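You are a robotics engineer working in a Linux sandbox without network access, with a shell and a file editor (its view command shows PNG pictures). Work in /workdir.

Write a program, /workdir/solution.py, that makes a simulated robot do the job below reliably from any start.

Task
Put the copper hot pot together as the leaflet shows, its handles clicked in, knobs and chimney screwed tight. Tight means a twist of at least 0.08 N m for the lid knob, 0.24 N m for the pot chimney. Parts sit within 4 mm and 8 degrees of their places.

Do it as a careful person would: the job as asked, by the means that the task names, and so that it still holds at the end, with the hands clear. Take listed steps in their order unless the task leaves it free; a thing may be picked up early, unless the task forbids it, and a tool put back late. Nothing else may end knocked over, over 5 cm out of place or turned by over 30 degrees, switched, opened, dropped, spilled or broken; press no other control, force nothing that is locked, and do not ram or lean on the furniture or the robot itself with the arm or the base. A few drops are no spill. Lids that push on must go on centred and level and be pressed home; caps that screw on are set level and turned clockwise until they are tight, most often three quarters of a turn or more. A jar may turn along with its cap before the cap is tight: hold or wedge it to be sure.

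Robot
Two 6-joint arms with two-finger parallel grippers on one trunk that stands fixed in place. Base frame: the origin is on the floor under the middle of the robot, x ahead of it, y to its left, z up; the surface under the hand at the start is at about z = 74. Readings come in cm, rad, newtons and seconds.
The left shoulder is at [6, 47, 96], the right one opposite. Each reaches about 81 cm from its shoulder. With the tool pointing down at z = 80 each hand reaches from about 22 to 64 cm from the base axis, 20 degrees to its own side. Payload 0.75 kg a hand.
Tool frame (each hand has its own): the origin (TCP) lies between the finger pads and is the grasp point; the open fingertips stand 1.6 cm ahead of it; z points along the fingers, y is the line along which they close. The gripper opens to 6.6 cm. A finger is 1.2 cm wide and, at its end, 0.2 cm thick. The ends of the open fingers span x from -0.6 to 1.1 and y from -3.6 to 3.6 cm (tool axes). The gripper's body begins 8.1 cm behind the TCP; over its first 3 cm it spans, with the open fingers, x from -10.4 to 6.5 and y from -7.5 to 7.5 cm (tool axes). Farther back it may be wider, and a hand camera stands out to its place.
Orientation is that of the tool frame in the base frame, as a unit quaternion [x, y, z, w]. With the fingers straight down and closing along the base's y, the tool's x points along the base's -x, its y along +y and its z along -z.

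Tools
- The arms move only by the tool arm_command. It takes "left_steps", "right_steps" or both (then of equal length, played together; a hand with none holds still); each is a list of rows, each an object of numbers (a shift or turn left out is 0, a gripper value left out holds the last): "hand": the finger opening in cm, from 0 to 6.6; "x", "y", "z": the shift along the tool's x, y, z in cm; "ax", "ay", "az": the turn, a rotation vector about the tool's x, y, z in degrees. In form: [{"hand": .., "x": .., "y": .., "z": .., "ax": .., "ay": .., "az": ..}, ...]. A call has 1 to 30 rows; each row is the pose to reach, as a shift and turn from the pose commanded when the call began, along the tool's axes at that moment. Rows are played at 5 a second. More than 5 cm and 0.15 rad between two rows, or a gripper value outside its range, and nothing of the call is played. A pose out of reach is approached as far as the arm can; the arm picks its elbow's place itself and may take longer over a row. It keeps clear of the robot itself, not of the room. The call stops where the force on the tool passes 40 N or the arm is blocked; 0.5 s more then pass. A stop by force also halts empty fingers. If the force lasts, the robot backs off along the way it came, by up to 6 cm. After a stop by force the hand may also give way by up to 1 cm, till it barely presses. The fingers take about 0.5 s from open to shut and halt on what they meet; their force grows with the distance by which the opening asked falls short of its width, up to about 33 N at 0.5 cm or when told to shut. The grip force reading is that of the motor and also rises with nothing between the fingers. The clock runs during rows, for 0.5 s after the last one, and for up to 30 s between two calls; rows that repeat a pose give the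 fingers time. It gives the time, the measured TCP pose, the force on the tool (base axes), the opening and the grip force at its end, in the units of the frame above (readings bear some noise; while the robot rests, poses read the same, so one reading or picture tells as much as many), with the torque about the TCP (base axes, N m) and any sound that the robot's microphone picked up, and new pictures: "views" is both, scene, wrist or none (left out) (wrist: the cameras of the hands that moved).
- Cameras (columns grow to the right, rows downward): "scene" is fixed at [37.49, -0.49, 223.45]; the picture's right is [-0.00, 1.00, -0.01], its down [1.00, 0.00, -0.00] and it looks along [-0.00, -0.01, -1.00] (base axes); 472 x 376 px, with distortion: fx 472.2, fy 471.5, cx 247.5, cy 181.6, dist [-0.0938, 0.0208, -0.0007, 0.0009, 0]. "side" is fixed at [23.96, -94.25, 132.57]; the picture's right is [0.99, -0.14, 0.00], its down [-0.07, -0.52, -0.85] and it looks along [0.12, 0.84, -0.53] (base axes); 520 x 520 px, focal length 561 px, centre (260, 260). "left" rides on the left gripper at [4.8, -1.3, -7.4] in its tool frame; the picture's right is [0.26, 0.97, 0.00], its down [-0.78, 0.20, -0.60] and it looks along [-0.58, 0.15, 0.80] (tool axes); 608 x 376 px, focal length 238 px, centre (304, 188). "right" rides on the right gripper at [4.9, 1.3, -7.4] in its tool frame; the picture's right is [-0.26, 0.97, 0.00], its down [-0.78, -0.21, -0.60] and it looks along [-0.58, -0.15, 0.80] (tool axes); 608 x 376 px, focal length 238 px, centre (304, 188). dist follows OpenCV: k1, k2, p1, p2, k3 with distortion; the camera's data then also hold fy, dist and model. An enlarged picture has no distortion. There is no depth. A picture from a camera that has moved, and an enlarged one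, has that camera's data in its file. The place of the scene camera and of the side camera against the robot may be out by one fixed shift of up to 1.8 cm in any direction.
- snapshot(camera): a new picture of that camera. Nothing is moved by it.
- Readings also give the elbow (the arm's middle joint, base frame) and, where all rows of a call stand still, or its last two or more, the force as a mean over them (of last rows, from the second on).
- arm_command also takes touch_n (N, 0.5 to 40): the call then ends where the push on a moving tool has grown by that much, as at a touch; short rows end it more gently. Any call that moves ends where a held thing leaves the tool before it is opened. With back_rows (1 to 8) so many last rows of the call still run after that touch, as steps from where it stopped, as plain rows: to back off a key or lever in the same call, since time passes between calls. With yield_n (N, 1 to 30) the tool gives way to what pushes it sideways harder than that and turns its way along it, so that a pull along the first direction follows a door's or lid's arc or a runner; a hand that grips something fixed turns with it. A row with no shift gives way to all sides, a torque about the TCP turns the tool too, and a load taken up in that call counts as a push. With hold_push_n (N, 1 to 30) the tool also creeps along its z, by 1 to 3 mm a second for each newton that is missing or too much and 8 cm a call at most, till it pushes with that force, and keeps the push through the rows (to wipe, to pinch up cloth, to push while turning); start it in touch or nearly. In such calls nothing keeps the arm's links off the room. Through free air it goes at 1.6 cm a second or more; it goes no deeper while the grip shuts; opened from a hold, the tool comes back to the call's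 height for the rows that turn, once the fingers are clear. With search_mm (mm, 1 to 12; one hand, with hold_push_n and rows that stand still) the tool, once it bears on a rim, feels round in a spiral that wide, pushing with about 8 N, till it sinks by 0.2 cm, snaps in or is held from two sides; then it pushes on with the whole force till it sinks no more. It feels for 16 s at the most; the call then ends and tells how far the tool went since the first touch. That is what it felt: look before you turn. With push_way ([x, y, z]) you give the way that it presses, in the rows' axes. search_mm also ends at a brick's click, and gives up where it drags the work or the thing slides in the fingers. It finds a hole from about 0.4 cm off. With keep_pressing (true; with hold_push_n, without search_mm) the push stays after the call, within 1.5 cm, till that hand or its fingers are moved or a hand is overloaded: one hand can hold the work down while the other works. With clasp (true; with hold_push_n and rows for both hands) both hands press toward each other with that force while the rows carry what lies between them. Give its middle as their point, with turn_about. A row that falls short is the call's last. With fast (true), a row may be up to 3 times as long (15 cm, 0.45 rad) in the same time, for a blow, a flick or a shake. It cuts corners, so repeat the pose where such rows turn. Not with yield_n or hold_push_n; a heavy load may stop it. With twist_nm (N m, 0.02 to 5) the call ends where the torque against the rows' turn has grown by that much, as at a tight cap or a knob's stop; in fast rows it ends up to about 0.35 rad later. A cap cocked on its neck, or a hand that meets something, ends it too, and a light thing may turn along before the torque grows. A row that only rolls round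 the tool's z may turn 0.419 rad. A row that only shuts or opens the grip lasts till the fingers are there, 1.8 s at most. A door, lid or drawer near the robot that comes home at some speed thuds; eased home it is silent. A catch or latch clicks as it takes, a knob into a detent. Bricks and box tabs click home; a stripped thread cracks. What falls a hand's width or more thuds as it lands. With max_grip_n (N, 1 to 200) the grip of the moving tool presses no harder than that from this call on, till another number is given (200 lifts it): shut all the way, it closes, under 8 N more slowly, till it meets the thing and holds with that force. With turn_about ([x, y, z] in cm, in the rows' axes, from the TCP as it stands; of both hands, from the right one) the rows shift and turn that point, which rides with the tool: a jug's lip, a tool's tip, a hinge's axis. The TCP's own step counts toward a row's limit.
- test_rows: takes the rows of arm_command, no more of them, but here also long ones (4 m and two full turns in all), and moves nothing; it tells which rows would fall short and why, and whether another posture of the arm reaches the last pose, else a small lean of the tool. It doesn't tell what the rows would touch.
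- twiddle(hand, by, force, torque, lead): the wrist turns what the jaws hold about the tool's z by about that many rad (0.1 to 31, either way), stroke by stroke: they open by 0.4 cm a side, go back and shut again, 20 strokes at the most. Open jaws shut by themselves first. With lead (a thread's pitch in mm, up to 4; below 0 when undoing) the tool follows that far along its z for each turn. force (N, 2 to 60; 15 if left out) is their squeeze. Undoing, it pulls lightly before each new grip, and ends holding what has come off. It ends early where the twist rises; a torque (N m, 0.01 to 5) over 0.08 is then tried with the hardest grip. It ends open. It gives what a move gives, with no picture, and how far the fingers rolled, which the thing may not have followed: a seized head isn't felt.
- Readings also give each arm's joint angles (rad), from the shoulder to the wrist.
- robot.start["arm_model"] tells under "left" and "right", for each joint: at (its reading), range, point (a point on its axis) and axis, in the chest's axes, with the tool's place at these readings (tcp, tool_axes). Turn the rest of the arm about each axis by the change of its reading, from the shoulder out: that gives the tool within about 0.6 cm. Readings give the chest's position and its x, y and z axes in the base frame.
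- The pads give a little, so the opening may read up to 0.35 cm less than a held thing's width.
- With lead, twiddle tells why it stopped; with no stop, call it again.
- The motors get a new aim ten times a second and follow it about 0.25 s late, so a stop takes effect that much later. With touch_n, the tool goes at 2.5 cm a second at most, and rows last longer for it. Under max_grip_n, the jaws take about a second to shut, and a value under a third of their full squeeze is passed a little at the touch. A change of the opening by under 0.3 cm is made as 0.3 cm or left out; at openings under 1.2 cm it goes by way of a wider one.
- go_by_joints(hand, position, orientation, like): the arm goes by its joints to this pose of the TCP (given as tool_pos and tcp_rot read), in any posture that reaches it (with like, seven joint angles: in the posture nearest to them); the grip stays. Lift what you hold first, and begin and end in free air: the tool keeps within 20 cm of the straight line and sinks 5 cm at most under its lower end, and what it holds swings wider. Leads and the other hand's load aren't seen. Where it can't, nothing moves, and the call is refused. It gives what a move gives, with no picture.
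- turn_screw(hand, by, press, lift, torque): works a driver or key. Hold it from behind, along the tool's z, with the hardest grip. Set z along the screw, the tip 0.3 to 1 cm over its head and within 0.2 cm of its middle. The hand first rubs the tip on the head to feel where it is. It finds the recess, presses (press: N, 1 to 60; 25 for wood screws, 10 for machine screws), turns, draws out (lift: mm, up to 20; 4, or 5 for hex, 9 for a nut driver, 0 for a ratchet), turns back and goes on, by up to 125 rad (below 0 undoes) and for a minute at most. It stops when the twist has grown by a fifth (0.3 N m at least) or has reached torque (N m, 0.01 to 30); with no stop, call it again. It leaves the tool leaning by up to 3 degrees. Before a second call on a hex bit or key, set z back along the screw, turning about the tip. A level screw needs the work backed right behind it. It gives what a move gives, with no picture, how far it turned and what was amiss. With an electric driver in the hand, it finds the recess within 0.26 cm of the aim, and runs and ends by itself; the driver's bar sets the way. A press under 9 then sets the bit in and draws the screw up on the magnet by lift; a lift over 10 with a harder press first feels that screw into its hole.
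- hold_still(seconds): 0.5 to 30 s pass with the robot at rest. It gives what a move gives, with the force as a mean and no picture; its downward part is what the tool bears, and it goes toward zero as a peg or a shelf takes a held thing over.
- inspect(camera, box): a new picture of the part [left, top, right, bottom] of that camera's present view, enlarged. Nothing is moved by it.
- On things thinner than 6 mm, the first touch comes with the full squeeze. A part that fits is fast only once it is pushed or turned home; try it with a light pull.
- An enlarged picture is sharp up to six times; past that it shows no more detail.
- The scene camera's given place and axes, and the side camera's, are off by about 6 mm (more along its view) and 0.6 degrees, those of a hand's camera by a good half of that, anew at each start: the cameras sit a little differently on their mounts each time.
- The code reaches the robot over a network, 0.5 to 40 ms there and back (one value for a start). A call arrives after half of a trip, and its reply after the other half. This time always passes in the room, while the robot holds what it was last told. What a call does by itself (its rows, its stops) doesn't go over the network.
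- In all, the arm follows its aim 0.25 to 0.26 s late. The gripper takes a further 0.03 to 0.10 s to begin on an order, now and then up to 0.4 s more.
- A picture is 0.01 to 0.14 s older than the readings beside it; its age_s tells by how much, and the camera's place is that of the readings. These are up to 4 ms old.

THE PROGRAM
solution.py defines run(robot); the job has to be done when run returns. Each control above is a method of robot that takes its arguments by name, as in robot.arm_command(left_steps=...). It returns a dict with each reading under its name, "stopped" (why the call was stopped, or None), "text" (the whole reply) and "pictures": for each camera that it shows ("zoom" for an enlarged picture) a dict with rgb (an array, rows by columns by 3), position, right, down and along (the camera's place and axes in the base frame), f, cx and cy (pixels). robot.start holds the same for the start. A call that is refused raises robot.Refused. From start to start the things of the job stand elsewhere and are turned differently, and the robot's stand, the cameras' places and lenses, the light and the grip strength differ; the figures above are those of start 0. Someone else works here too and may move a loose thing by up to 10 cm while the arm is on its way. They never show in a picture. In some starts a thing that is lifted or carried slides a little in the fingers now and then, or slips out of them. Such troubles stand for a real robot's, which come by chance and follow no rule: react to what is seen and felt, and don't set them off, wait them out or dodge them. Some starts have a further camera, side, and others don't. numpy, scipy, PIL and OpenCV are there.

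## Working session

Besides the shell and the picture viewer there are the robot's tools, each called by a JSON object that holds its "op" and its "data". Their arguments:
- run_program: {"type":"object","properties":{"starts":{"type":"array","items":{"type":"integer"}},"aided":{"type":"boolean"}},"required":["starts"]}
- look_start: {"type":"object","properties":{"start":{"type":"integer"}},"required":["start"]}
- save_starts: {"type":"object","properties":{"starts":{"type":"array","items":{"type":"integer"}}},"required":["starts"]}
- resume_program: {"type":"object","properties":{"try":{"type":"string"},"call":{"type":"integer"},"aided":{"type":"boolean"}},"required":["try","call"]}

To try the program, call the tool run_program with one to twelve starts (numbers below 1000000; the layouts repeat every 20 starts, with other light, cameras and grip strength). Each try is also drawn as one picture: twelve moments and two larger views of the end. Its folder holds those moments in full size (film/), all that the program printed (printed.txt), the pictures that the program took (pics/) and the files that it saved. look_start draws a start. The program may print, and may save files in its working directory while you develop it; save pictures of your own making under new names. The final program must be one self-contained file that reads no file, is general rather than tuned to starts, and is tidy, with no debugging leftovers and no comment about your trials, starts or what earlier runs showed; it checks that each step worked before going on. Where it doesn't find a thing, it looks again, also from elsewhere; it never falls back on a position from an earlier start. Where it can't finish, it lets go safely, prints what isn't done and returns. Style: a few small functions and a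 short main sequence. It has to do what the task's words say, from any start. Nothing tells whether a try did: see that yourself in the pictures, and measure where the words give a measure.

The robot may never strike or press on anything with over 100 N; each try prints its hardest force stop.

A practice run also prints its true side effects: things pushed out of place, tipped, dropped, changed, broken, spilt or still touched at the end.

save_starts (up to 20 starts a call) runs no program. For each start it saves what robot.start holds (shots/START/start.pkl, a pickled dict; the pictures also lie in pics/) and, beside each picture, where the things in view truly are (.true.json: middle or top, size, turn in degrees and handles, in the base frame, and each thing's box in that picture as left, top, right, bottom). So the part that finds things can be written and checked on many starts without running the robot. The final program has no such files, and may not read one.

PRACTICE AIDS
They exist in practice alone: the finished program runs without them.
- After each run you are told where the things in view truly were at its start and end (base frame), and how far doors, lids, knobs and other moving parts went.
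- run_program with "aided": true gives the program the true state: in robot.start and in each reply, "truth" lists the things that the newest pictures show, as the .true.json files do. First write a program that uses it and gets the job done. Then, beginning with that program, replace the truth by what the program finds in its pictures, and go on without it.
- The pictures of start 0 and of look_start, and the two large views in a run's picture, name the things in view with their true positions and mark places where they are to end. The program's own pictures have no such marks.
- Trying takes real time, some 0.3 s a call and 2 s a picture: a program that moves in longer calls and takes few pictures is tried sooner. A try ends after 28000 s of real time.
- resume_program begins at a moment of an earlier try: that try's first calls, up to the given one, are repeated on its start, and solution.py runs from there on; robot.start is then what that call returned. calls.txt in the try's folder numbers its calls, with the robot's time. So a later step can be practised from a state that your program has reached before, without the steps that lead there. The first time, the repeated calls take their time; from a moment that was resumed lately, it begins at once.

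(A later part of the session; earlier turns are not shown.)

```bash
cd /workdir && cat dev/i_steps.py dev/hooks.py
```

```text
# ---------------------------------------------------------------- putting parts in

# Where a part is tried next when it has met a rim.
PECKS = .1 * np.array([(0, 0), (0, 0), (0, .7), (0, -.7), (.8, 0), (-.8, 0), (0, 1.4), (0, -1.4), (1.2, 1.2), (-1.2, -1.2),
                       (1.2, -1.2), (-1.2, 1.2)])
# The pot's yaw with its door to the left arm, the door's middle, and the corner of the ash pan that goes in first.
DOOR_TO_LEFT, DOOR, NOSE = 186, (0, -7, 1.5), np.array([2.2, 8, 0])


def read_face(world, divider):
    """Looks at a divider's face to see where it stands along its holder, and at which end its corner is cut."""
    view, found = look(world, go_to_see(world, divider.pose, 4, 11, (90, 270)), divider), []
    for _ in range(2):
        world.flip(divider)
        marks = world.marks_of(view, divider, [divider])
        motion = view.search(marks, divider.pose, np.diag((.7, .15, .03, .1, .1, 1.5)) ** 2, 1500)
        T = divider.pose @ pose(motion[:3], motion[3:])
        spots = lattice([.9, 1.2, 1.5, 1.8], [.4 * np.sign(apply(inv(T), view.camera[:3, 3])[1])], [.2, .4, .6])
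        uv = view.project(apply(T, np.r_[spots, spots * (-1, 1, 1)])).astype(np.float32)
        cut, whole = cv2.remap(tints(view).sum(0), uv[None], None, cv2.INTER_LINEAR).reshape(2, -1).mean(1)
        found.append((view.agreement(marks, T[None])[0] + .05 * (cut - whole), T))
    mark('cut', scores=np.array([one[0] for one in found]))
    world.hand_over(divider, divider.carrier, max(found, key=lambda one: one[0])[1], (.15, .08, .03, .1, .1, 1))


def standoff(thing):
    """How far the highest point of a part's underside is above its seat."""
    points = thing.shape.points
    return apply(thing.offset, points[points[:, 2] < .01])[:, 2].max()


def entered(thing, slack):
    """Whether a part is in its seat, down to where it comes to rest."""
    return thing.base is not None and norm(thing.offset[:2, 3]) < .6 and standoff(thing) < PARTS[thing.kind].seated + slack


def at_home(thing):
    return norm(thing.offset[:2, 3]) < .4 and standoff(thing) < .45 and tilt_of(thing.offset) < 6


def line_up(world, arm, thing, goal, points):
    """Brings points of a held part to where goal(), a pose for the part, has them."""
    for within, tries in ((.05, 3), (.07, 3), (.09, 5)):
        if norm(gap_between(thing.pose, goal()) * LEVER) > 3:
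            raise Mishap(f"the {thing.kind} is far off its way")
        arm.reach(tool_for(thing, goal()), apply(thing.local, points), within, 4., tries)
        look(world, arm, about=None if thing.kind == "lid" else apply(thing.pose, points).mean(0))
        if norm((apply(goal(), points) - apply(thing.pose, points))[:, :2], axis=1).max() < within + .02:
            break


def sinks(arm, thing, shift, rim, slack):
    """Lowers a held part from the height of its seat's rim, by short steps at first, as long as the hand follows."""
    rest = PARTS[thing.kind].rest
    for z in [rim - .7, *np.arange(rim - 1.3, 0, -1.6)]:
        if z > rest + .3:
            arm.move(tool_for(thing, thing.goal @ at(*shift, z)), speed=3.)
            if thing.offset[2, 3] > z + .3 + slack:
                return False
    arm.move(tool_for(thing, thing.goal @ at(*shift, rest - .25)), speed=3.)
    return True


def lower_in(world, arm, thing):
    """Brings a held part over its seat and lowers it; where it meets a rim, it is lifted and tried again."""
    part, over = PARTS[thing.kind], lambda shift, z: thing.goal @ at(*shift, z)
    loose, rim = [thing.base] * (thing.base is not world.pot), part.depth
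    travel(world, arm, tool_for(thing, over(part.aside, rim + (3.5 if any(part.aside) else 2.2))))
    look(world, arm, world.pot, thing)
    for base in loose:
        world.blur(base, flat(.2))
        look(world, arm, base, about=focus(base))
    arm.reach(tool_for(thing, over(part.aside, rim + 1.1)), thing.local[:3, 3], .15, 6., 2)
    for peck, shift in enumerate(PECKS + np.divide(part.aside, 8)):
        look(world, arm, thing, *loose, about=focus(thing))
        line_up(world, arm, thing, lambda: over(shift, rim + .55), lattice([-part.ends, part.ends], [0], [0]))
        down = sinks(arm, thing, shift, rim, .04 * peck)
        world.blur(thing, JOLTED, arm.pose @ PAD)
        look(world, arm, thing, about=focus(thing))
        mark('peck', down=down and entered(thing, .04 * peck), height=standoff(thing), off=thing.offset[:3, 3])
        if down and entered(thing, .04 * peck):
            return
        rim = np.clip(thing.offset[2, 3], rim, part.depth + .6)
        arm.move(at(z=rim + .7 - thing.offset[2, 3]) @ arm.pose, speed=4.)
        world.blur(thing, JOLTED, arm.pose @ PAD)
        world.blur(thing.base, flat(.1 if loose else .02))
    raise Mishap(f"the {thing.kind} does not go in")


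def pan_at(pan, back, rise=0., side=0., roll=0.):
    """The ash pan's pose so far out of its seat; its nose is down so that its handle clears the tray's rim."""
    dip = pose(turn=(-min(3.5, .6 * back + .5), 0, 0)) @ pose(turn=(0, roll, 0))
    return pan.goal @ at(side, -back, rise) @ pose(NOSE) @ dip @ pose(-NOSE)


def under_bowl(pan):
    return pan.base is not None and norm(pan.offset[:3, 3] * (4, 1, 3)) < 14.5


def draw_out(arm, pan, back):
    stations = [one for one in (3, 5.5, 8) if one > -pan.offset[1, 3]] + [back]
    arm.move(*[tool_for(pan, pan_at(pan, one, one / 30)) for one in stations], speed=3.)


def advances(world, arm, pan, back, *way):
    """Moves the ash pan on by a step; False if it is held up or rides on its rails."""
    arm.move(tool_for(pan, pan_at(pan, back, *way)), speed=2.5)
    world.blur(pan, (.03, .01, .03, .1, .5, .7), arm.pose @ PAD)
    world.blur(world.pot, flat(.02, .05))
    if back > 5:
        look(world, arm, pan, about=apply(world.pot.pose, DOOR))
    mark('slid', off=pan.offset[:3, 3], corner=apply(pan.offset, NOSE), turn=turn_of(pan.offset))
    return -pan.offset[1, 3] < max(back, 0) + .4 and (back > 0 or pan.offset[2, 3] < .2)


def slide_in(world, arm, pan):
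    """Slides the ash pan in. It barely fits between its rails, so it enters rolled, with one edge between them;
    that edge is laid against its rail, and then the other one comes down."""
    if not under_bowl(pan):
        travel(world, arm, tool_for(pan, pan_at(pan, 17, 2.5)))
        look(world, arm, world.pot, pan)
        arm.reach(tool_for(pan, pan_at(pan, 12.6, 1, -.3, 9)), within=.15, speed=5., tries=2)
    for side, roll in ((-.3, 9), (-.3, 9), (-.4, 10), (-.2, 8), (-.3, 11), (-.3, 7.5)):
        if pan.offset[1, 3] > -9:
            draw_out(arm, pan, 10.4)
        look(world, arm, world.pot, pan)
        if norm(apply(inv(PAD) @ pan.local, PARTS["pan"].point)) > .8:
            raise Mishap("the pan has slid in the fingers")
        arm.move(tool_for(pan, pan_at(pan, 10.4, .3, side, roll)), speed=3.)
        look(world, arm, pan, about=apply(world.pot.pose, DOOR))
        line_up(world, arm, pan, lambda: pan_at(pan, 10.2, .1, side, roll), [NOSE])
        steps = [(8.8, 0, side, roll), (7.8, -.05, side, roll), (7.8, -.1, .3, roll), (7.6, -.15, .3, -1), (5.5, 0), (3, 0), (1, 0), (-.35, 0)]
        if all(advances(world, arm, pan, *step) for step in steps):
            return
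        world.blur(world.pot, flat(.1, .7))
    raise Mishap("the pan does not go in")


def press_home(world, handle):
    """Presses on a handle's bar with both fingertips, harder and harder, till it clicks."""
    touches = np.array([hand_pose((0, 0, 5.25), heading, pitch) @ at(-.3, 0, -2) for pitch in (0, 8, 16) for heading in (90, 270)])
    arm, touch, _ = best_arm(world, handle, (handle.pose[None], touches))
    travel(world, arm, at(z=3) @ handle.goal @ touch)
    look(world, arm, handle)
    arm.reach(at(z=1) @ handle.goal @ touch, within=.15, tries=2, hand=1.5)
    look(world, arm, handle, about=apply(handle.pose, (0, 0, 4)))
    arm.reach(at(z=.7) @ handle.goal @ touch, speed=4., tries=3)
    arm.move(at(z=-.1) @ handle.goal @ touch, speed=2.)
    for force, shift in lattice([7, 10, 13, 16, 20], [0, .3, -.3]):
        height = (arm.pose @ inv(touch) - handle.goal)[2, 3]
        if arm.clicked or height < -.7:
            break
        arm.move(handle.goal @ at(shift, 0, height - .2) @ touch, speed=1., push=(0, 0, -force))
        mark('press', force=force, shift=shift, off=(inv(handle.goal) @ arm.pose @ inv(touch))[:3, 3], clicked=arm.clicked)
    arm.move(at(z=4) @ arm.pose, speed=6.)
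    arm.grip(6.6)
    if not arm.clicked:
        raise Mishap("the handle does not click in")
    return arm


def tightens(arm, least):
    """Turns a gripped part by short steps till the wrist is at its end, or it takes well over the least torque."""
    felt = [0]
    while arm.rolled < 2.6:
        felt.append(arm.roll(.04 if felt[-1] > least else .25))
        if felt[-2] > least and felt[-1] > least + .04:
            mark('tight', felt=np.array(felt[-4:]))
            return True
    mark('stroke', to=max(felt))
    return False


def screw(world, arm, thing):
    """Runs a part down its thread, stroke by stroke, with a light push."""
    part, (least, height) = PARTS[thing.kind], THREADS[thing.kind]
    world.hand_over(thing, thing.base, thing.goal @ at(z=np.clip(thing.offset[2, 3], 0, part.rest)), flat(.05, 1))
    thing.confirmed = True
    for _ in range(8):
        arm.play(arm.at_ease()[None], 1)
        arm.grip(opening(thing.kind), rest=3)
        arm.roll(-2.8 - arm.rolled)
        world.blur(world.pot, flat(.05, .5))
        world.blur(thing.base, flat(.05))
        world.blur(thing, (0, 0, part.rest / 3, 0, 0, 0))
        look(world, arm, thing, about=focus(thing))
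        drift = apply(thing.pose, (0, 0, height)) - apply(arm.pose, PAD[:3, 3])
        if norm(drift * (1, 1, .5)) > .15:
            arm.reach(pose(drift) @ arm.pose, speed=3., within=.15, tries=3)
        arm.grip(0, rest=5, force=22.)
        if not holds(arm, thing):
            raise Mishap(f"the fingers miss the {thing.kind}")
        arm.move(at(z=-.4 * part.rest) @ arm.pose, speed=2., push=(0, 0, -2))
        if tightens(arm, least):
            return
    raise Mishap(f"the {thing.kind} does not get tight")


def free_seats(world, kind):
    """The seats for a kind of part that are still empty, each as (what it is on, where)."""
    pot = world.pot
    seats = {"pan": [(pot, at(0, -4.4, .6))], "grate": [(pot, at(z=8.48))], "charcoal": [(pot, at(z=8.97))],
             "divider": [(pot, at(yaw=yaw) @ at(6.55, 0, 5.95)) for yaw in (45, 135, 225, 315)],
             "handle": [(pot, at(x, 0, 9.72, 90)) for x in (11.43, -11.43)],
             "lid": [(pot, at(z=11.48, yaw=yaw)) for yaw in (0, 180)],
             "knob": [(stud, at(z=1.53)) for stud in world.all("stud")], "chimney": [(pot, at(z=13.4))],
             "pipe": [(world.all("chimney")[0], at(z=6.33))], "cap": [(world.all("pipe")[0], at(z=4.23))]}[kind]
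    taken = [apply(thing.pose, PARTS[kind].point) for thing in world.all(kind) if thing.placed]
    return [(base, seat) for base, seat in seats if all(norm(apply(base.pose @ seat, PARTS[kind].point) - p) > 3 for p in taken)]


def best_seat(world, arm, thing):
    """The cost, grip and seat that suit an arm best."""
    kind, plans = thing.kind, []
    turns = {"pan": [0], "divider": [0], "lid": [0], "handle": [0, 180]}.get(kind, ROUND)
    holds = inv(thing.local)[None] if thing.carrier is arm else grips(kind)
    for base, seat in free_seats(world, kind):
        cost, hold, goal = choose(world, arm, thing, np.array([base.pose @ seat @ at(yaw=turn) for turn in turns]), holds)
        plans.append((cost, hold, base, inv(base.pose) @ goal))
    mark('plan', kind=kind, cost=np.array([plan[0] for plan in plans]))
    return min(plans, key=lambda plan: plan[0])


def nearest_arm(world, thing):
    return min(world.arms, key=lambda arm: norm(thing.pose[:2, 3] - arm.shoulder[:2]) * (thing.carrier is not arm))


def fetch(world, arm, thing):
    """Turns the pot, or the part, till an arm can bring the part in, and picks it up."""
    kind, pot = thing.kind, world.pot
    if kind == "pan":
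        move_pot(world, DOOR_TO_LEFT)
    if kind == "divider" and thing.home is None:
        read_face(world, thing)
    cost, hold, base, seat = best_seat(world, arm, thing)
    if kind == "pan" and cost > 20:
        _, hold, goal = choose(world, arm, thing, at(*thing.pose[:3, 3], yaw_of(pot.pose))[None], grips(kind))
        take(world, arm, thing, hold)
        lift(world, arm, thing)
        put_down(world, arm, thing, goal)
        cost, hold, base, seat = best_seat(world, arm, thing)
    elif cost > 3 and kind not in ("pan", "pipe", "cap"):
        out = apply(base.pose @ seat, PARTS[kind].point)[:2] - pot.pose[:2, 3]
        home = arm.shoulder[:2] - pot.pose[:2, 3]
        turn = wrap(np.degrees(np.arctan2(home[1], home[0]) - np.arctan2(out[1], out[0])))
        move_pot(world, yaw_of(pot.pose) + turn * (norm(out) > 2) - 45 * np.sign(turn) * (kind == "divider"))
        cost, hold, base, seat = best_seat(world, arm, thing)
    park(world, world.other(arm))
    inside = thing.carrier is pot
    take(world, arm, thing, hold)
    if not (inside and kind == "pan"):
        lift(world, arm, thing)


def bring_in(world, thing):
    """Brings a part into its seat, from wherever it is."""
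    arm = nearest_arm(world, thing)
    if thing.carrier is arm and thing.kind == "pan":
        put_down(world, arm, thing, thing.home)
    if thing.carrier is not arm:
        fetch(world, arm, thing)
    elif norm(work_place(world) - world.pot.pose[:3, 3]) > 3:
        move_pot(world, yaw_of(world.pot.pose))
        park(world, world.other(arm))
    _, _, thing.base, thing.seat = best_seat(world, arm, thing)
    (slide_in if thing.kind == "pan" else lower_in)(world, arm, thing)


def screw_home(world, thing):
    """Screws a part tight. A hand that holds it at a slant cannot turn it, and gives way to a better grip."""
    arm = thing.carrier
    if arm in world.arms and tilt_of(arm.pose) < 174:
        let_go(world, arm, thing, thing.base, thing.goal @ at(z=PARTS[thing.kind].rest))
    if thing.carrier is not arm or arm not in world.arms:
        arm, hold, _ = best_arm(world, thing, (thing.pose[None], grips(thing.kind, [0])))
        take(world, arm, thing, hold)
    screw(world, arm, thing)
    return arm


def install(world, thing):
    """Brings a part to its seat and home, from whatever state it is in."""
    if not (thing.kind in ("handle", *THREADS) and entered(thing, .2)):
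        bring_in(world, thing)
    arm = screw_home(world, thing) if thing.kind in THREADS else thing.carrier
    if arm in world.arms:
        let_go(world, arm, thing, thing.base, thing.goal)
    if thing.kind == "handle" and not (world.left.clicked or world.right.clicked):
        arm = press_home(world, thing)
    if thing.kind == "lid":
        arm = go_to_see(world, thing.pose, 1, 9.5, (90, 270))
    look(world, arm, thing, about=focus(thing))
    mark('placed', kind=thing.kind, off=thing.offset[:3, 3], turn=turn_of(thing.offset))
    if not at_home(thing):
        raise Mishap(f"the {thing.kind} does not sit right")
    thing.placed = True


# ---------------------------------------------------------------- trouble

def back_off(world, arm):
    """Brings a hand away from whatever it was at; it keeps only a part that it still holds."""
    thing = held_by(world, arm)
    if thing and thing is world.pot:
        let_go(world, arm, thing, None, upright(thing.pose, TABLE))
    elif thing and holds(arm, thing):
        if thing.kind == "pan" and under_bowl(thing):
            draw_out(arm, thing, 15)
        return
    elif thing and thing.base and norm(thing.offset[:3, 3] * (1, 1, .3)) < 1.5:
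        world.hand_over(thing, thing.base, thing.goal @ at(z=PARTS[thing.kind].rest), ASKEW[0])
    elif thing:
        world.hand_over(thing, None, upright(thing.pose, TRAY), flat(1, 5))
    if arm.shut or arm.gap < 6.4:
        arm.grip(min(6.6, arm.gap + 1.2), rest=3)
        arm.move(arm.pose @ BACK, speed=6.)
        arm.grip(6.6)


def recover(world, thing):
    """Clears the view and finds the pot and a part afresh."""
    for arm in world.arms:
        back_off(world, arm)
        park(world, arm)
    find_again(world, world.pot)
    if thing and thing.carrier not in (*world.arms, *world.family(world.pot)):
        find_again(world, thing)
        if thing.home is not None:
            size_up(world, thing)


def persist(world, step, thing=None, tries=5):
    """Does a step, and begins it anew after a mishap."""
    for attempt in range(tries):
        try:
            if attempt:
                recover(world, thing)
            return step(world, thing) if thing else step(world)
        except Mishap as mishap:
            print(f"trouble: {mishap}")
            mark('MISHAP', what=str(mishap))
    raise Mishap("it was tried several times")


def withdraw(world, arm):
    """Frees a hand, putting back what it still holds, and takes it away."""
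    for _ in range(3):
        try:
            back_off(world, arm)
            if thing := held_by(world, arm):
                put_down(world, arm, thing, thing.home)
            return park(world, arm)
        except Mishap as mishap:
            print(f"trouble: {mishap}")


# ---------------------------------------------------------------- the job

ORDER = ["pan", "grate", "charcoal"] + ["divider"] * 4 + ["handle"] * 2 + ["lid"] * 2 + ["knob"] * 2 + ["chimney", "pipe", "cap"]


def prepare(world):
    """Takes the hands out of the scene camera's sight, and finds out how all things stand."""
    for arm in world.arms:
        arm.swing_to(arm.postures(parking_place(arm)[None])[0][0])
    survey(world)
    for arm in world.arms:
        calibrate(world, arm)
    find_the_rest(world)
    persist(world, find_door)


def next_part(world, kind):
    return min((thing for thing in world.all(kind) if not thing.placed), key=lambda thing: thing.pose[0, 3])


# ================================================================ DEV HOOKS
import pickle as _pk, time as _tm, traceback as _tb, sys as _sys, io as _io
np.set_printoptions(precision=2, suppress=True, linewidth=170)
cv2.setNumThreads(1)
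LOG = []
NCALL = [0]
def mark(tag, **k):
    LOG.append(dict(name='mark', tag=tag, n=NCALL[0], **k))
class Spy:
    def __init__(s, robot):
        s._r = robot; s.start = robot.start; s.Refused = robot.Refused; s.last = r = robot.start; s.key = r['t'], [r['left_tool_pos'], r['right_tool_pos']]
        LOG.append(dict(name='start', tag='', reply=_pack(robot.start), n=0))
    def __getattr__(s, name):
        def f(**k):
            who = []; fr = _sys._getframe(1)
            while fr and fr.f_code.co_name != 'run':
                who.append(fr.f_code.co_name); fr = fr.f_back
            r = getattr(s._r, name)(**k); NCALL[0] += 1; s.last = r
            if 't' in r and 'left_tool_pos' in r: s.key = r['t'], [r['left_tool_pos'], r['right_tool_pos']]
            LOG.append(dict(name=name, tag='', args=k, reply=_pack(r), n=NCALL[0], wall=_tm.time(), cpu=_tm.process_time(), who=who[::-1]))
            return r
        return f
def _pack(r):
    r = dict(r)
    if r.get('pictures'):
        r['pictures'] = {c: {**p, 'rgb': None} for c, p in r['pictures'].items()}
    return r
class _P(_pk.Pickler):
    def persistent_id(s, o):
        if isinstance(o, Spy): return 'robot'
        if isinstance(o, type) and o.__name__ in ('World', 'Arm', 'Thing', 'Shape'): return 'class ' + o.__name__
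        if isinstance(o, Shape):
            for k, v in SHAPES.items():
                if v is o: return 'shape ' + k
            return 'none'
def _dumps(world):
    b = _io.BytesIO(); _P(b).dump(world); return b.getvalue()
def _loads(data, robot):
    class U(_pk.Unpickler):
        def persistent_load(s, k):
            return robot if k == 'robot' else None if k == 'none' else globals()[k[6:]] if k[:5] == 'class' else SHAPES[k[6:]]
    return U(_io.BytesIO(data)).load()
def checkpoint(world, name):
    world.robot.hold_still(seconds=.5); mark('checkpoint', label=name)
    open(f'world_{name}.pkl', 'wb').write(_pk.dumps((_dumps(world), None, NCALL[0], *world.robot.key)))
def resumed(robot):
    import glob
    if robot.start['t'] < 1: return None
    for path in sorted(glob.glob('/workdir/runs/*/world_*.pkl'))[::-1]:
        key = _pk.load(open(path, 'rb'))[3:]
        if key and abs(key[0] - robot.start['t']) < .6 and np.allclose(key[1], [robot.start['left_tool_pos'], robot.start['right_tool_pos']], atol=.1):
            return restore(robot, path)
    raise RuntimeError('no checkpoint')
def restore(robot, path):
    data, scene, n = _pk.load(open(path, 'rb'))[:3]; world = _loads(data, robot); NCALL[0] = n
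    for a in world.arms: a.trim, a.shut = getattr(a, 'trim', 0.), False
    for a in world.arms: a.clockwise = np.sign(a.axes[5] @ a.home[:3, 2])
    if not world.all('stud'):
        for lid in world.all('lid'):
            stud = world.add(Thing('stud', at(0, -6.46), lid), flat(.02))
            for k in world.all('knob'):
                if k.carrier is lid: k.carrier, k.local = stud, inv(stud.local) @ k.local
    for t in world.all('stud'):
        if t.local[2,3]<.05: t.local=t.local@at(z=.1)
    for t in world.things: t.seat, t.base, t.home = getattr(t, 'seat', None), getattr(t, 'base', None), getattr(t, 'home', None)
    return world
_refine = World.refine
def _logged_refine(world, view, things, sought=(), reaches=(6, 3, 3)):
    before = [t.pose for t in world.things]; arms = [a.pose for a in world.arms]
    out = _refine(world, view, things, sought, reaches)
    mark('refine', camera=view.camera, side=getattr(view.eye.carrier, 'side', 'scene'), before=before, arms0=arms, arms=[a.pose for a in world.arms], gaps=[a.gap for a in world.arms],
         things=[(t.kind, t.pose, getattr(t.carrier, 'side', getattr(t.carrier, 'kind', None)), out.get(t)) for t in world.things], sought=[s[0].kind for s in sought],
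         fingers=[v for t, v in out.items() if t.kind == 'fingers'])
    return out
World.refine = _logged_refine
_follow = Arm.follow
def _logged_follow(arm, path, speed, *a, **k):
    goal = arm.true_chain(path[-1])[0][0]; start = arm.pose
    try:
        return _follow(arm, path, speed, *a, **k)
    finally:
        mark('follow', side=arm.side, start=start, goal=goal, got=arm.pose, q=arm.q, want=path[-1])
Arm.follow = _logged_follow
_run = run
def run(robot):
    try:
        _run(Spy(robot))
    except BaseException:
        print(_tb.format_exc()[-700:])
    finally:
        _pk.dump(LOG, open('log.pkl', 'wb'))
```

{"op": "run_program", "data": {"starts": [180,183,185,186,187,188,189,191,197,199,181,194], "aided": true}}

```text
start 180: the program ran to its end; ended at 1388 s after 1088 calls; force stops 0; side effects: none; picture: runs/036_start180/film.png
truly, at the start (base frame, cm): copper hot pot middle [44.5, -8.0, 81.2], turned -90.0 degrees; ash pan middle [27.5, 16.5, 76.0], turned 180.0 degrees; fire grate middle [34.2, -31.0, 78.5], turned -93.0 degrees; charcoal stick middle [33.7, -40.0, 78.1], turned -93.0 degrees; broth divider middle [31.1, -52.0, 76.9], turned -93.0 degrees; broth divider middle [35.1, -52.2, 76.9], turned -93.0 degrees; broth divider middle [39.1, -52.4, 76.9], turned -93.0 degrees; broth divider middle [43.1, -52.6, 76.9], turned -93.0 degrees; half lid middle [37.5, 17.5, 75.9], turned -90.0 degrees; half lid middle [50.3, 17.5, 75.9], turned -90.0 degrees; draught pipe middle [55.6, -33.1, 76.9], turned -93.0 degrees; damper cap middle [52.1, -42.9, 76.1], turned -93.0 degrees; loop handle middle [42.0, 34.5, 77.3], turned -90.0 degrees; loop handle middle [51.0, 34.5, 77.3], turned -90.0 degrees; lid knob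 middle [27.0, 34.5, 75.7], turned -90.0 degrees; lid knob middle [33.0, 34.5, 75.7], turned -90.0 degrees
truly, at the end (base frame, cm): copper hot pot middle [31.4, -7.1, 81.2], turned 28.0 degrees; ash pan middle [33.5, -11.0, 76.2], turned 28.0 degrees; fire grate middle [31.4, -7.2, 86.6], turned 102.0 degrees; charcoal stick middle [31.4, -7.3, 86.7], turned 103.0 degrees; broth divider middle [33.2, -1.1, 82.5], turned 73.0 degrees; broth divider middle [37.5, -8.9, 82.5], turned -17.0 degrees; broth divider middle [29.6, -13.2, 82.5], turned -107.0 degrees; half lid middle [33.8, -11.6, 87.0], turned 28.0 degrees; half lid middle [29.0, -2.5, 87.0], turned -153.0 degrees; draught pipe middle [31.3, -7.2, 96.3], turned -95.0 degrees; damper cap middle [31.4, -7.2, 99.8], turned -95.0 degrees; loop handle middle [41.4, -1.8, 86.5], turned -152.0 degrees; loop handle middle [21.3, -12.5, 86.5], turned 28.0 degrees; lid knob middle [34.5, -12.8, 88.5], turned 94.0 degrees; lid knob middle [28.4, -1.3, 88.5], turned -89.0 degrees; pot chimney middle [31.4, -7.1, 91.1], turned 85.0 degrees
the hot pot is put together

start 183: the program ran to its end; ended at 1593 s after 1261 calls; force stops 0; side effects: none; picture: runs/036_start183/film.png
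truly, at the start (base frame, cm): copper hot pot middle [49.5, -3.0, 81.2], turned -90.0 degrees; ash pan middle [32.5, 21.5, 76.0], turned 180.0 degrees; fire grate middle [37.7, -25.1, 78.5], turned -100.0 degrees; charcoal stick middle [36.2, -34.0, 78.1], turned -100.0 degrees; broth divider middle [32.2, -45.6, 76.9], turned -100.0 degrees; broth divider middle [36.2, -46.2, 76.9], turned -100.0 degrees; broth divider middle [40.1, -46.9, 76.9], turned -100.0 degrees; broth divider middle [44.1, -47.6, 76.9], turned -100.0 degrees; half lid middle [42.5, 22.5, 75.9], turned -90.0 degrees; half lid middle [55.3, 22.5, 75.9], turned -90.0 degrees; draught pipe middle [58.8, -29.6, 76.9], turned -100.0 degrees; damper cap middle [54.1, -39.0, 76.1], turned -100.0 degrees; loop handle middle [47.0, 39.5, 77.3], turned -90.0 degrees; loop handle middle [56.0, 39.5, 77.3], turned -90.0 degrees; lid knob middle [32.0, 39.5, 75.7], turned -90.0 degrees; lid knob middle [38.0, 39.5, 75.7], turned -90.0 degrees
truly, at the end (base frame, cm): copper hot pot middle [33.1, -3.7, 81.2], turned 27.0 degrees; ash pan middle [35.1, -7.6, 76.2], turned 27.0 degrees; fire grate middle [33.0, -3.6, 86.6], turned 99.0 degrees; charcoal stick middle [32.9, -3.5, 86.7], turned 99.0 degrees; broth divider middle [35.0, 2.5, 82.5], turned 72.0 degrees; broth divider middle [27.1, -1.8, 82.5], turned 162.0 degrees; broth divider middle [39.1, -5.6, 82.5], turned -18.0 degrees; broth divider middle [31.1, -9.7, 82.5], turned -108.0 degrees; half lid middle [35.4, -8.2, 87.0], turned 27.0 degrees; half lid middle [30.7, 0.9, 87.0], turned -153.0 degrees; draught pipe middle [33.1, -3.6, 96.3], turned -104.0 degrees; damper cap middle [33.1, -3.6, 99.8], turned -113.0 degrees; loop handle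 middle [43.2, 1.5, 86.5], turned -153.0 degrees; loop handle middle [22.9, -8.9, 86.5], turned 27.0 degrees; lid knob middle [36.0, -9.4, 88.5], turned 95.0 degrees; lid knob middle [30.1, 2.1, 88.5], turned -93.0 degrees
trouble: the left arm stopped: stopped in row 3 (left hand): the held thing left the tool; the commanded pose is now the measured one
trouble: the right arm stopped: stopped in row 6 (right hand): the held thing left the tool; the commanded pose is now the measured one
trouble: the left arm stopped: stopped in row 6 (left hand): the held thing left the tool; the commanded pose is now the measured one
trouble: the right arm stopped: stopped in row 3 (right hand): the held thing left the tool; the commanded pose is now the measured one
the hot pot is put together

start 185: the program ran to its end; ended at 1381 s after 1076 calls; force stops 0; side effects: none; picture: runs/036_start185/film.png
truly, at the start (base frame, cm): copper hot pot middle [46.4, 1.9, 81.2], turned -90.0 degrees; ash pan middle [27.5, 26.5, 76.0], turned 180.0 degrees; fire grate middle [29.8, -21.0, 78.5], turned -82.0 degrees; charcoal stick middle [31.0, -29.9, 78.1], turned -82.0 degrees; broth divider middle [30.6, -42.2, 76.9], turned -82.0 degrees; broth divider middle [34.6, -41.7, 76.9], turned -82.0 degrees; broth divider middle [38.5, -41.1, 76.9], turned -82.0 degrees; broth divider middle [42.5, -40.6, 76.9], turned -82.0 degrees; half lid middle [37.5, 27.5, 75.9], turned -90.0 degrees; half lid middle [50.3, 27.5, 75.9], turned -90.0 degrees; draught pipe middle [51.2, -19.2, 76.9], turned -82.0 degrees; damper cap middle [49.6, -29.5, 76.1], turned -82.0 degrees; loop handle middle [42.0, 44.5, 77.3], turned -90.0 degrees; loop handle middle [51.0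, 44.5, 77.3], turned -90.0 degrees; lid knob middle [27.0, 44.5, 75.7], turned -90.0 degrees; lid knob middle [33.0, 44.5, 75.7], turned -90.0 degrees
truly, at the end (base frame, cm): copper hot pot middle [30.9, -2.1, 81.2], turned 29.0 degrees; ash pan middle [33.0, -5.9, 76.2], turned 29.0 degrees; fire grate middle [30.8, -2.1, 86.6], turned 119.0 degrees; charcoal stick middle [30.7, -2.1, 86.7], turned 119.0 degrees; broth divider middle [32.6, 4.0, 82.5], turned 74.0 degrees; broth divider middle [37.0, -3.7, 82.5], turned -16.0 degrees; broth divider middle [29.2, -8.1, 82.5], turned -106.0 degrees; half lid middle [33.3, -6.5, 87.0], turned 29.0 degrees; half lid middle [28.4, 2.3, 87.0], turned -151.0 degrees; draught pipe middle [30.9, -2.0, 96.3], turned -83.0 degrees; damper cap middle [30.9, -2.0, 99.8], turned -83.0 degrees; loop handle middle [40.9, 3.5, 86.5], turned -151.0 degrees; loop handle middle [20.9, -7.6, 86.5], turned 29.0 degrees; lid knob middle [33.9, -7.6, 88.5], turned 92.0 degrees; lid knob middle [27.8, 3.4, 88.5], turned -83.0 degrees; pot chimney middle [30.9, -2.1, 91.1], turned 110.0 degrees
the hot pot is put together

start 186: the program ran to its end; ended at 1382 s after 1084 calls; force stops 0; side effects: none; picture: runs/036_start186/film.png
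truly, at the start (base frame, cm): copper hot pot middle [44.5, -3.0, 81.2], turned -90.0 degrees; ash pan middle [29.5, 22.4, 76.0], turned 179.0 degrees; fire grate middle [33.6, -23.1, 78.5], turned -92.0 degrees; charcoal stick middle [33.3, -32.1, 78.1], turned -92.0 degrees; broth divider middle [31.0, -44.2, 76.9], turned -92.0 degrees; broth divider middle [35.0, -44.3, 76.9], turned -92.0 degrees; broth divider middle [39.0, -44.4, 76.9], turned -92.0 degrees; broth divider middle [43.0, -44.5, 76.9], turned -92.0 degrees; half lid middle [39.5, 23.2, 75.9], turned -91.0 degrees; half lid middle [52.3, 22.9, 75.9], turned -91.0 degrees; draught pipe middle [55.0, -24.8, 76.9], turned -92.0 degrees; damper cap middle [51.8, -34.7, 76.1], turned -92.0 degrees; loop handle middle [44.4, 40.1, 77.3], turned -91.0 degrees; loop handle middle [53.4, 39.9, 77.3], turned -91.0 degrees; lid knob middle [29.4, 40.4, 75.7], turned -91.0 degrees; lid knob middle [35.4, 40.3, 75.7], turned -91.0 degrees
truly, at the end (base frame, cm): copper hot pot middle [31.1, -4.0, 81.2], turned 27.0 degrees; ash pan middle [33.0, -7.9, 76.2], turned 27.0 degrees; fire grate middle [31.1, -3.9, 86.6], turned 101.0 degrees; charcoal stick middle [31.1, -3.8, 86.7], turned 117.0 degrees; broth divider middle [33.0, 2.0, 82.5], turned 72.0 degrees; broth divider middle [25.1, -2.0, 82.5], turned 162.0 degrees; broth divider middle [37.0, -6.0, 82.5], turned -18.0 degrees; broth divider middle [29.0, -9.9, 82.5], turned -108.0 degrees; half lid middle [33.3, -8.5, 87.0], turned 26.0 degrees; half lid middle [28.8, 0.7, 87.0], turned -155.0 degrees; draught pipe middle [31.1, -4.0, 96.3], turned -97.0 degrees; damper cap middle [31.2, -4.0, 99.8], turned -95.0 degrees; loop handle middle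 [41.3, 1.1, 86.5], turned -153.0 degrees; loop handle middle [20.8, -9.0, 86.5], turned 27.0 degrees; lid knob middle [33.9, -9.7, 88.5], turned 85.0 degrees; lid knob middle [28.3, 1.9, 88.5], turned -94.0 degrees
the hot pot is put together

start 187: the program ran to its end; ended at 1505 s after 1206 calls; force stops 0; side effects: none; picture: runs/036_start187/film.png
truly, at the start (base frame, cm): copper hot pot middle [45.7, 0.0, 81.2], turned -180.0 degrees; ash pan middle [32.5, 26.5, 76.0], turned 180.0 degrees; fire grate middle [38.2, -19.5, 78.5], turned -92.0 degrees; charcoal stick middle [37.9, -28.5, 78.1], turned -92.0 degrees; broth divider middle [35.5, -40.5, 76.9], turned -92.0 degrees; broth divider middle [39.5, -40.7, 76.9], turned -92.0 degrees; broth divider middle [43.5, -40.8, 76.9], turned -92.0 degrees; broth divider middle [47.5, -40.9, 76.9], turned -92.0 degrees; half lid middle [42.5, 27.5, 75.9], turned -90.0 degrees; half lid middle [55.3, 27.5, 75.9], turned -90.0 degrees; draught pipe middle [59.7, -21.1, 76.9], turned -92.0 degrees; damper cap middle [56.3, -31.0, 76.1], turned -92.0 degrees; loop handle middle [47.0, 44.5, 77.3], turned -90.0 degrees; loop handle middle [56.0, 44.5, 77.3], turned -90.0 degrees; lid knob middle [32.0, 44.5, 75.7], turned -90.0 degrees; lid knob middle [38.0, 44.5, 75.7], turned -90.0 degrees
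truly, at the end (base frame, cm): copper hot pot middle [34.9, 0.0, 81.2], turned -148.0 degrees; ash pan middle [32.5, 3.7, 76.2], turned -148.0 degrees; fire grate middle [34.9, 0.0, 86.6], turned -88.0 degrees; charcoal stick middle [34.9, -0.1, 86.7], turned -148.0 degrees; broth divider middle [33.5, -6.2, 82.5], turned -103.0 degrees; broth divider middle [28.7, 1.3, 82.5], turned 167.0 degrees; broth divider middle [36.3, 6.2, 82.5], turned 77.0 degrees; half lid middle [37.5, -4.2, 87.0], turned 32.0 degrees; half lid middle [32.2, 4.4, 87.0], turned -149.0 degrees; draught pipe middle [34.9, -0.1, 96.3], turned -92.0 degrees; damper cap middle [34.9, 0.0, 99.8], turned -88.0 degrees; loop handle middle [44.5, 6.0, 86.5], turned -148.0 degrees; loop handle middle [25.2, -6.1, 86.5], turned 32.0 degrees; lid knob middle [38.2, -5.4, 88.5], turned 97.0 degrees; lid knob middle [31.5, 5.5, 88.5], turned -86.0 degrees; pot chimney middle [34.9, 0.0, 91.1], turned 106.0 degrees
trouble: the pipe is not where it should be
the hot pot is put together

start 188: the program ran to its end; ended at 1445 s after 1131 calls; force stops 0; side effects: none; picture: runs/036_start188/film.png
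truly, at the start (base frame, cm): copper hot pot middle [40.1, 2.1, 81.2], turned -5.0 degrees; ash pan middle [32.7, 26.7, 76.0], turned 179.0 degrees; fire grate middle [34.5, -21.0, 78.5], turned -88.0 degrees; charcoal stick middle [34.8, -30.0, 78.1], turned -88.0 degrees; broth divider middle [33.2, -42.1, 76.9], turned -88.0 degrees; broth divider middle [37.2, -42.0, 76.9], turned -88.0 degrees; broth divider middle [41.2, -41.9, 76.9], turned -88.0 degrees; broth divider middle [45.2, -41.7, 76.9], turned -88.0 degrees; half lid middle [42.7, 27.6, 75.9], turned -91.0 degrees; half lid middle [55.5, 27.4, 75.9], turned -91.0 degrees; draught pipe middle [56.0, -21.3, 76.9], turned -88.0 degrees; damper cap middle [53.4, -31.4, 76.1], turned -88.0 degrees; loop handle middle [47.5, 44.5, 77.3], turned -91.0 degrees; loop handle middle [56.5, 44.4, 77.3], turned -91.0 degrees; lid knob middle [32.5, 44.7, 75.7], turned -91.0 degrees; lid knob middle [38.5, 44.6, 75.7], turned -91.0 degrees
truly, at the end (base frame, cm): copper hot pot middle [34.1, -1.3, 81.2], turned 29.0 degrees; ash pan middle [36.2, -5.2, 76.2], turned 29.0 degrees; fire grate middle [34.0, -1.2, 86.6], turned 104.0 degrees; charcoal stick middle [33.9, -1.2, 86.7], turned 89.0 degrees; broth divider middle [35.8, 4.8, 82.5], turned 74.0 degrees; broth divider middle [28.0, 0.4, 82.5], turned 164.0 degrees; broth divider middle [40.2, -3.0, 82.5], turned -16.0 degrees; broth divider middle [32.3, -7.5, 82.5], turned -106.0 degrees; half lid middle [36.4, -5.8, 87.0], turned 29.0 degrees; half lid middle [31.7, 3.1, 87.0], turned -151.0 degrees; draught pipe middle [34.1, -1.3, 96.3], turned -87.0 degrees; damper cap middle [34.2, -1.3, 99.8], turned -88.0 degrees; loop handle middle [44.0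, 4.2, 86.5], turned -151.0 degrees; loop handle middle [24.1, -6.8, 86.5], turned 29.0 degrees; lid knob middle [37.1, -7.0, 88.5], turned 89.0 degrees; lid knob middle [31.1, 4.3, 88.5], turned -91.0 degrees
trouble: the knob is not where it should be
the hot pot is put together

start 189: the program ran to its end; ended at 1404 s after 1090 calls; force stops 0; side effects: none; picture: runs/036_start189/film.png
truly, at the start (base frame, cm): copper hot pot middle [44.5, 2.0, 81.2], turned -90.0 degrees; ash pan middle [27.5, 26.5, 76.0], turned -180.0 degrees; fire grate middle [31.6, -18.1, 78.5], turned -98.0 degrees; charcoal stick middle [30.3, -27.0, 78.1], turned -98.0 degrees; broth divider middle [26.6, -38.7, 76.9], turned -98.0 degrees; broth divider middle [30.6, -39.3, 76.9], turned -98.0 degrees; broth divider middle [34.5, -39.8, 76.9], turned -98.0 degrees; broth divider middle [38.5, -40.4, 76.9], turned -98.0 degrees; half lid middle [37.4, 27.5, 75.9], turned -90.0 degrees; half lid middle [50.2, 27.5, 75.9], turned -90.0 degrees; draught pipe middle [52.7, -22.1, 76.9], turned -98.0 degrees; damper cap middle [48.3, -31.6, 76.1], turned -98.0 degrees; loop handle middle [42.0, 44.5, 77.3], turned -90.0 degrees; loop handle middle [51.0, 44.5, 77.3], turned -90.0 degrees; lid knob middle [27.0, 44.5, 75.7], turned -90.0 degrees; lid knob middle [33.0, 44.5, 75.7], turned -90.0 degrees
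truly, at the end (base frame, cm): copper hot pot middle [30.7, 0.9, 81.2], turned 119.0 degrees; ash pan middle [34.6, 3.0, 76.2], turned 119.0 degrees; fire grate middle [30.7, 1.0, 86.6], turned -166.0 degrees; charcoal stick middle [30.7, 1.0, 86.7], turned 179.0 degrees; broth divider middle [24.4, 2.8, 82.5], turned 164.0 degrees; broth divider middle [28.9, -5.1, 82.5], turned -106.0 degrees; broth divider middle [32.5, 7.0, 82.5], turned 74.0 degrees; broth divider middle [36.9, -0.9, 82.5], turned -16.0 degrees; half lid middle [26.3, -1.5, 87.0], turned -62.0 degrees; half lid middle [35.1, 3.4, 87.0], turned 119.0 degrees; draught pipe middle [30.7, 0.9, 96.3], turned -100.0 degrees; damper cap middle [30.7, 0.9, 99.8], turned -99.0 degrees; loop handle middle [36.1, -9.1, 86.5], turned 119.0 degrees; loop handle middle [25.3, 10.9, 86.5], turned -61.0 degrees; lid knob middle [36.3, 4.1, 88.5], turned -90.0 degrees; lid knob middle [25.1, -2.2, 88.5], turned -92.0 degrees
trouble: the right arm stopped: stopped in row 6 (right hand): the held thing left the tool; the commanded pose is now the measured one
the hot pot is put together

start 191: the program ran to its end; ended at 1526 s after 1214 calls; force stops 0; side effects: none; picture: runs/036_start191/film.png
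truly, at the start (base frame, cm): copper hot pot middle [49.5, -8.0, 81.2], turned -90.0 degrees; ash pan middle [32.3, 16.8, 76.0], turned -177.0 degrees; fire grate middle [39.9, -28.0, 78.5], turned -100.0 degrees; charcoal stick middle [38.4, -36.9, 78.1], turned -100.0 degrees; broth divider middle [34.4, -48.5, 76.9], turned -100.0 degrees; broth divider middle [38.4, -49.2, 76.9], turned -100.0 degrees; broth divider middle [42.3, -49.8, 76.9], turned -100.0 degrees; broth divider middle [46.3, -50.5, 76.9], turned -100.0 degrees; half lid middle [42.2, 18.3, 75.9], turned -87.0 degrees; half lid middle [54.9, 19.0, 75.9], turned -87.0 degrees; draught pipe middle [61.0, -32.6, 76.9], turned -100.0 degrees; damper cap middle [56.3, -41.9, 76.1], turned -100.0 degrees; loop handle middle [45.8, 35.5, 77.3], turned -87.0 degrees; loop handle middle [54.8, 36.0, 77.3], turned -87.0 degrees; lid knob middle [30.8, 34.7, 75.7], turned -87.0 degrees; lid knob middle [36.8, 35.0, 75.7], turned -87.0 degrees
truly, at the end (base frame, cm): copper hot pot middle [33.8, -7.5, 81.2], turned -152.0 degrees; ash pan middle [31.7, -3.6, 76.2], turned -152.0 degrees; fire grate middle [33.7, -7.4, 86.6], turned -77.0 degrees; charcoal stick middle [33.7, -7.5, 86.7], turned -78.0 degrees; broth divider middle [31.9, -13.6, 82.5], turned -107.0 degrees; broth divider middle [39.8, -9.4, 82.5], turned -17.0 degrees; broth divider middle [27.8, -5.7, 82.5], turned 163.0 degrees; broth divider middle [35.7, -1.2, 82.5], turned 73.0 degrees; half lid middle [31.4, -2.9, 87.0], turned -152.0 degrees; half lid middle [36.1, -12.0, 87.0], turned 28.0 degrees; draught pipe middle [33.8, -7.6, 96.3], turned -104.0 degrees; damper cap middle [33.8, -7.6, 99.8], turned -102.0 degrees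; loop handle middle [23.7, -12.8, 86.5], turned 28.0 degrees; loop handle middle [43.9, -2.2, 86.5], turned -152.0 degrees; lid knob middle [36.7, -13.2, 88.5], turned 97.0 degrees; lid knob middle [30.8, -1.7, 88.5], turned -93.0 degrees
the hot pot is put together

start 197: the program ran to its end; ended at 1444 s after 1109 calls; force stops 0; side effects: none; picture: runs/036_start197/film.png
truly, at the start (base frame, cm): copper hot pot middle [49.5, -3.0, 81.2], turned -90.0 degrees; ash pan middle [32.0, 22.7, 76.0], turned 179.0 degrees; fire grate middle [35.5, -25.6, 78.5], turned -92.0 degrees; charcoal stick middle [35.3, -34.6, 78.1], turned -92.0 degrees; broth divider middle [32.9, -46.6, 76.9], turned -92.0 degrees; broth divider middle [36.9, -46.7, 76.9], turned -92.0 degrees; broth divider middle [40.9, -46.9, 76.9], turned -92.0 degrees; broth divider middle [44.9, -47.0, 76.9], turned -92.0 degrees; half lid middle [42.0, 23.6, 75.9], turned -91.0 degrees; half lid middle [54.8, 23.3, 75.9], turned -91.0 degrees; draught pipe middle [57.0, -27.2, 76.9], turned -92.0 degrees; damper cap middle [53.7, -37.1, 76.1], turned -92.0 degrees; loop handle middle [46.9, 40.5, 77.3], turned -91.0 degrees; loop handle middle [55.9, 40.3, 77.3], turned -91.0 degrees; lid knob middle [31.8, 40.8, 75.7], turned -91.0 degrees; lid knob middle [37.8, 40.6, 75.7], turned -91.0 degrees
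truly, at the end (base frame, cm): copper hot pot middle [34.2, -4.4, 81.2], turned 30.0 degrees; ash pan middle [36.4, -8.2, 76.2], turned 30.0 degrees; fire grate middle [34.2, -4.4, 86.6], turned 105.0 degrees; charcoal stick middle [34.2, -4.3, 86.7], turned 104.0 degrees; broth divider middle [35.8, 1.7, 82.5], turned 76.0 degrees; broth divider middle [28.1, -2.8, 82.5], turned 165.0 degrees; broth divider middle [40.3, -6.0, 82.5], turned -15.0 degrees; broth divider middle [32.6, -10.5, 82.5], turned -105.0 degrees; half lid middle [36.8, -8.7, 87.0], turned 31.0 degrees; half lid middle [31.6, 0.0, 87.0], turned -149.0 degrees; draught pipe middle [34.2, -4.4, 96.3], turned -89.0 degrees; damper cap middle [34.3, -4.4, 99.8], turned -91.0 degrees; loop handle middle [44.1, 1.3, 86.5], turned -150.0 degrees; loop handle middle [24.3, -10.1, 86.5], turned 30.0 degrees; lid knob middle [37.5, -9.8, 88.5], turned 90.0 degrees; lid knob middle [30.9, 1.2, 88.5], turned -116.0 degrees
trouble: the grate is not where it should be
trouble: the stud is not where it should be
the hot pot is put together

start 199: the program ran to its end; ended at 894 s after 664 calls; force stops 0; side effects: hotpot handle1 is still touched; picture: runs/036_start199/film.png
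truly, at the start (base frame, cm): copper hot pot middle [44.4, 1.4, 81.2], turned -3.0 degrees; ash pan middle [31.5, 26.0, 76.0], turned -178.0 degrees; fire grate middle [33.5, -20.1, 78.5], turned -91.0 degrees; charcoal stick middle [33.4, -29.1, 78.1], turned -91.0 degrees; broth divider middle [31.2, -41.2, 76.9], turned -91.0 degrees; broth divider middle [35.2, -41.2, 76.9], turned -91.0 degrees; broth divider middle [39.2, -41.3, 76.9], turned -91.0 degrees; broth divider middle [43.2, -41.4, 76.9], turned -91.0 degrees; half lid middle [41.4, 27.3, 75.9], turned -88.0 degrees; half lid middle [54.2, 27.7, 75.9], turned -88.0 degrees; draught pipe middle [55.0, -21.4, 76.9], turned -91.0 degrees; damper cap middle [51.9, -31.4, 76.1], turned -91.0 degrees; loop handle middle [45.4, 44.4, 77.3], turned -88.0 degrees; loop handle middle [54.4, 44.8, 77.3], turned -88.0 degrees; lid knob middle [30.4, 43.9, 75.7], turned -88.0 degrees; lid knob middle [36.4, 44.1, 75.7], turned -88.0 degrees
truly, at the end (base frame, cm): copper hot pot middle [34.7, -1.5, 81.2], turned 122.0 degrees; ash pan middle [38.5, 0.9, 76.2], turned 122.0 degrees; fire grate middle [34.7, -1.4, 86.6], turned -178.0 degrees; charcoal stick middle [34.8, -1.5, 86.7], turned 167.0 degrees; broth divider middle [28.5, 0.0, 82.5], turned 167.0 degrees; broth divider middle [33.2, -7.6, 82.5], turned -103.0 degrees; broth divider middle [36.1, 4.7, 82.5], turned 77.0 degrees; broth divider middle [41.2, -3.0, 82.5], turned -13.0 degrees; half lid middle [41.4, 27.3, 75.9], turned -88.0 degrees; half lid middle [54.2, 27.7, 75.9], turned -88.0 degrees; draught pipe middle [55.0, -21.4, 76.9], turned -91.0 degrees; damper cap middle [51.9, -31.4, 76.1], turned -91.0 degrees; loop handle middle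 [40.7, -11.2, 86.5], turned 122.0 degrees; loop handle middle [9.8, 8.1, 14.3], turned 175.0 degrees; lid knob middle [30.4, 44.0, 75.7], turned -88.0 degrees; lid knob middle [36.4, 44.1, 75.7], turned -88.0 degrees
trouble: the left arm stopped: stopped in row 5 (left hand): the held thing left the tool; the commanded pose is now the measured one
trouble: the handle is not where it should be
trouble: the handle is not where it should be
trouble: the handle is not where it should be
trouble: the handle is not where it should be
given up: it was tried several times
not done: handle, lid, lid, knob, knob, chimney, pipe, cap

start 181: the program ran to its end; ended at 1456 s after 1140 calls; force stops 0; side effects: none; picture: runs/036_start181/film.png
truly, at the start (base frame, cm): copper hot pot middle [49.5, -8.0, 81.2], turned -90.0 degrees; ash pan middle [32.9, 17.7, 76.0], turned 178.0 degrees; fire grate middle [39.9, -28.4, 78.5], turned -105.0 degrees; charcoal stick middle [37.6, -37.1, 78.1], turned -105.0 degrees; broth divider middle [32.5, -48.3, 76.9], turned -105.0 degrees; broth divider middle [36.4, -49.3, 76.9], turned -105.0 degrees; broth divider middle [40.3, -50.4, 76.9], turned -105.0 degrees; broth divider middle [44.1, -51.4, 76.9], turned -105.0 degrees; half lid middle [42.9, 18.2, 75.9], turned -92.0 degrees; half lid middle [55.7, 17.7, 75.9], turned -92.0 degrees; draught pipe middle [60.4, -34.9, 76.9], turned -105.0 degrees; damper cap middle [54.9, -43.8, 76.1], turned -105.0 degrees; loop handle middle [48.2, 35.0, 77.3], turned -92.0 degrees; loop handle middle [57.2, 34.6, 77.3], turned -92.0 degrees; lid knob middle [33.2, 35.7, 75.7], turned -92.0 degrees; lid knob middle [39.2, 35.4, 75.7], turned -92.0 degrees
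truly, at the end (base frame, cm): copper hot pot middle [33.9, -6.0, 81.2], turned -150.0 degrees; ash pan middle [31.6, -2.2, 76.2], turned -150.0 degrees; fire grate middle [33.9, -6.0, 86.6], turned -75.0 degrees; charcoal stick middle [33.8, -6.0, 86.7], turned -74.0 degrees; broth divider middle [32.3, -12.1, 82.5], turned -105.0 degrees; broth divider middle [40.0, -7.5, 82.5], turned -15.0 degrees; broth divider middle [27.5, -4.3, 82.5], turned 165.0 degrees; broth divider middle [35.5, 0.2, 82.5], turned 75.0 degrees; half lid middle [31.4, -1.4, 87.0], turned -151.0 degrees; half lid middle [36.5, -10.3, 87.0], turned 30.0 degrees; draught pipe middle [33.9, -5.9, 96.3], turned -104.0 degrees; damper cap middle [34.0, -5.9, 99.8], turned -106.0 degrees; loop handle middle [24.0, -11.7, 86.5], turned 30.0 degrees; loop handle middle [43.8, -0.3, 86.5], turned -150.0 degrees; lid knob middle [37.1, -11.5, 88.5], turned 95.0 degrees; lid knob middle [30.7, -0.2, 88.5], turned -86.0 degrees
the hot pot is put together

start 194: the program ran to its end; ended at 1424 s after 1114 calls; force stops 0; side effects: none; picture: runs/036_start194/film.png
truly, at the start (base frame, cm): copper hot pot middle [46.2, 2.0, 81.2], turned -174.0 degrees; ash pan middle [32.5, 26.5, 76.0], turned 180.0 degrees; fire grate middle [38.5, -19.3, 78.5], turned -85.0 degrees; charcoal stick middle [39.3, -28.2, 78.1], turned -85.0 degrees; broth divider middle [38.3, -40.5, 76.9], turned -85.0 degrees; broth divider middle [42.3, -40.1, 76.9], turned -85.0 degrees; broth divider middle [46.3, -39.8, 76.9], turned -85.0 degrees; broth divider middle [50.3, -39.5, 76.9], turned -85.0 degrees; half lid middle [42.5, 27.5, 75.9], turned -90.0 degrees; half lid middle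 [55.3, 27.5, 75.9], turned -90.0 degrees; draught pipe middle [60.0, -18.5, 76.9], turned -85.0 degrees; damper cap middle [57.9, -28.7, 76.1], turned -85.0 degrees; loop handle middle [47.0, 44.5, 77.3], turned -90.0 degrees; loop handle middle [56.0, 44.5, 77.3], turned -90.0 degrees; lid knob middle [32.0, 44.5, 75.7], turned -90.0 degrees; lid knob middle [38.0, 44.5, 75.7], turned -90.0 degrees
truly, at the end (base frame, cm): copper hot pot middle [34.0, -1.0, 81.2], turned 28.0 degrees; ash pan middle [36.0, -4.9, 76.2], turned 28.0 degrees; fire grate middle [33.9, -1.1, 86.6], turned 104.0 degrees; charcoal stick middle [33.8, -1.1, 86.7], turned 88.0 degrees; broth divider middle [35.8, 5.0, 82.5], turned 73.0 degrees; broth divider middle [27.9, 0.8, 82.5], turned 163.0 degrees; broth divider middle [40.0, -2.8, 82.5], turned -17.0 degrees; broth divider middle [32.1, -7.1, 82.5], turned -107.0 degrees; half lid middle [31.4, 3.5, 87.0], turned -151.0 degrees; half lid middle [36.3, -5.5, 87.0], turned 27.0 degrees; draught pipe middle [33.9, -1.0, 96.3], turned -69.0 degrees; damper cap middle [33.9, -1.1, 99.8], turned -88.0 degrees; loop handle middle [23.9, -6.4, 86.5], turned 28.0 degrees; loop handle middle [44.0, 4.4, 86.5], turned -152.0 degrees; lid knob middle [37.0, -6.7, 88.5], turned 94.0 degrees; lid knob middle [30.8, 4.7, 88.5], turned -80.0 degrees
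the hot pot is put together
```

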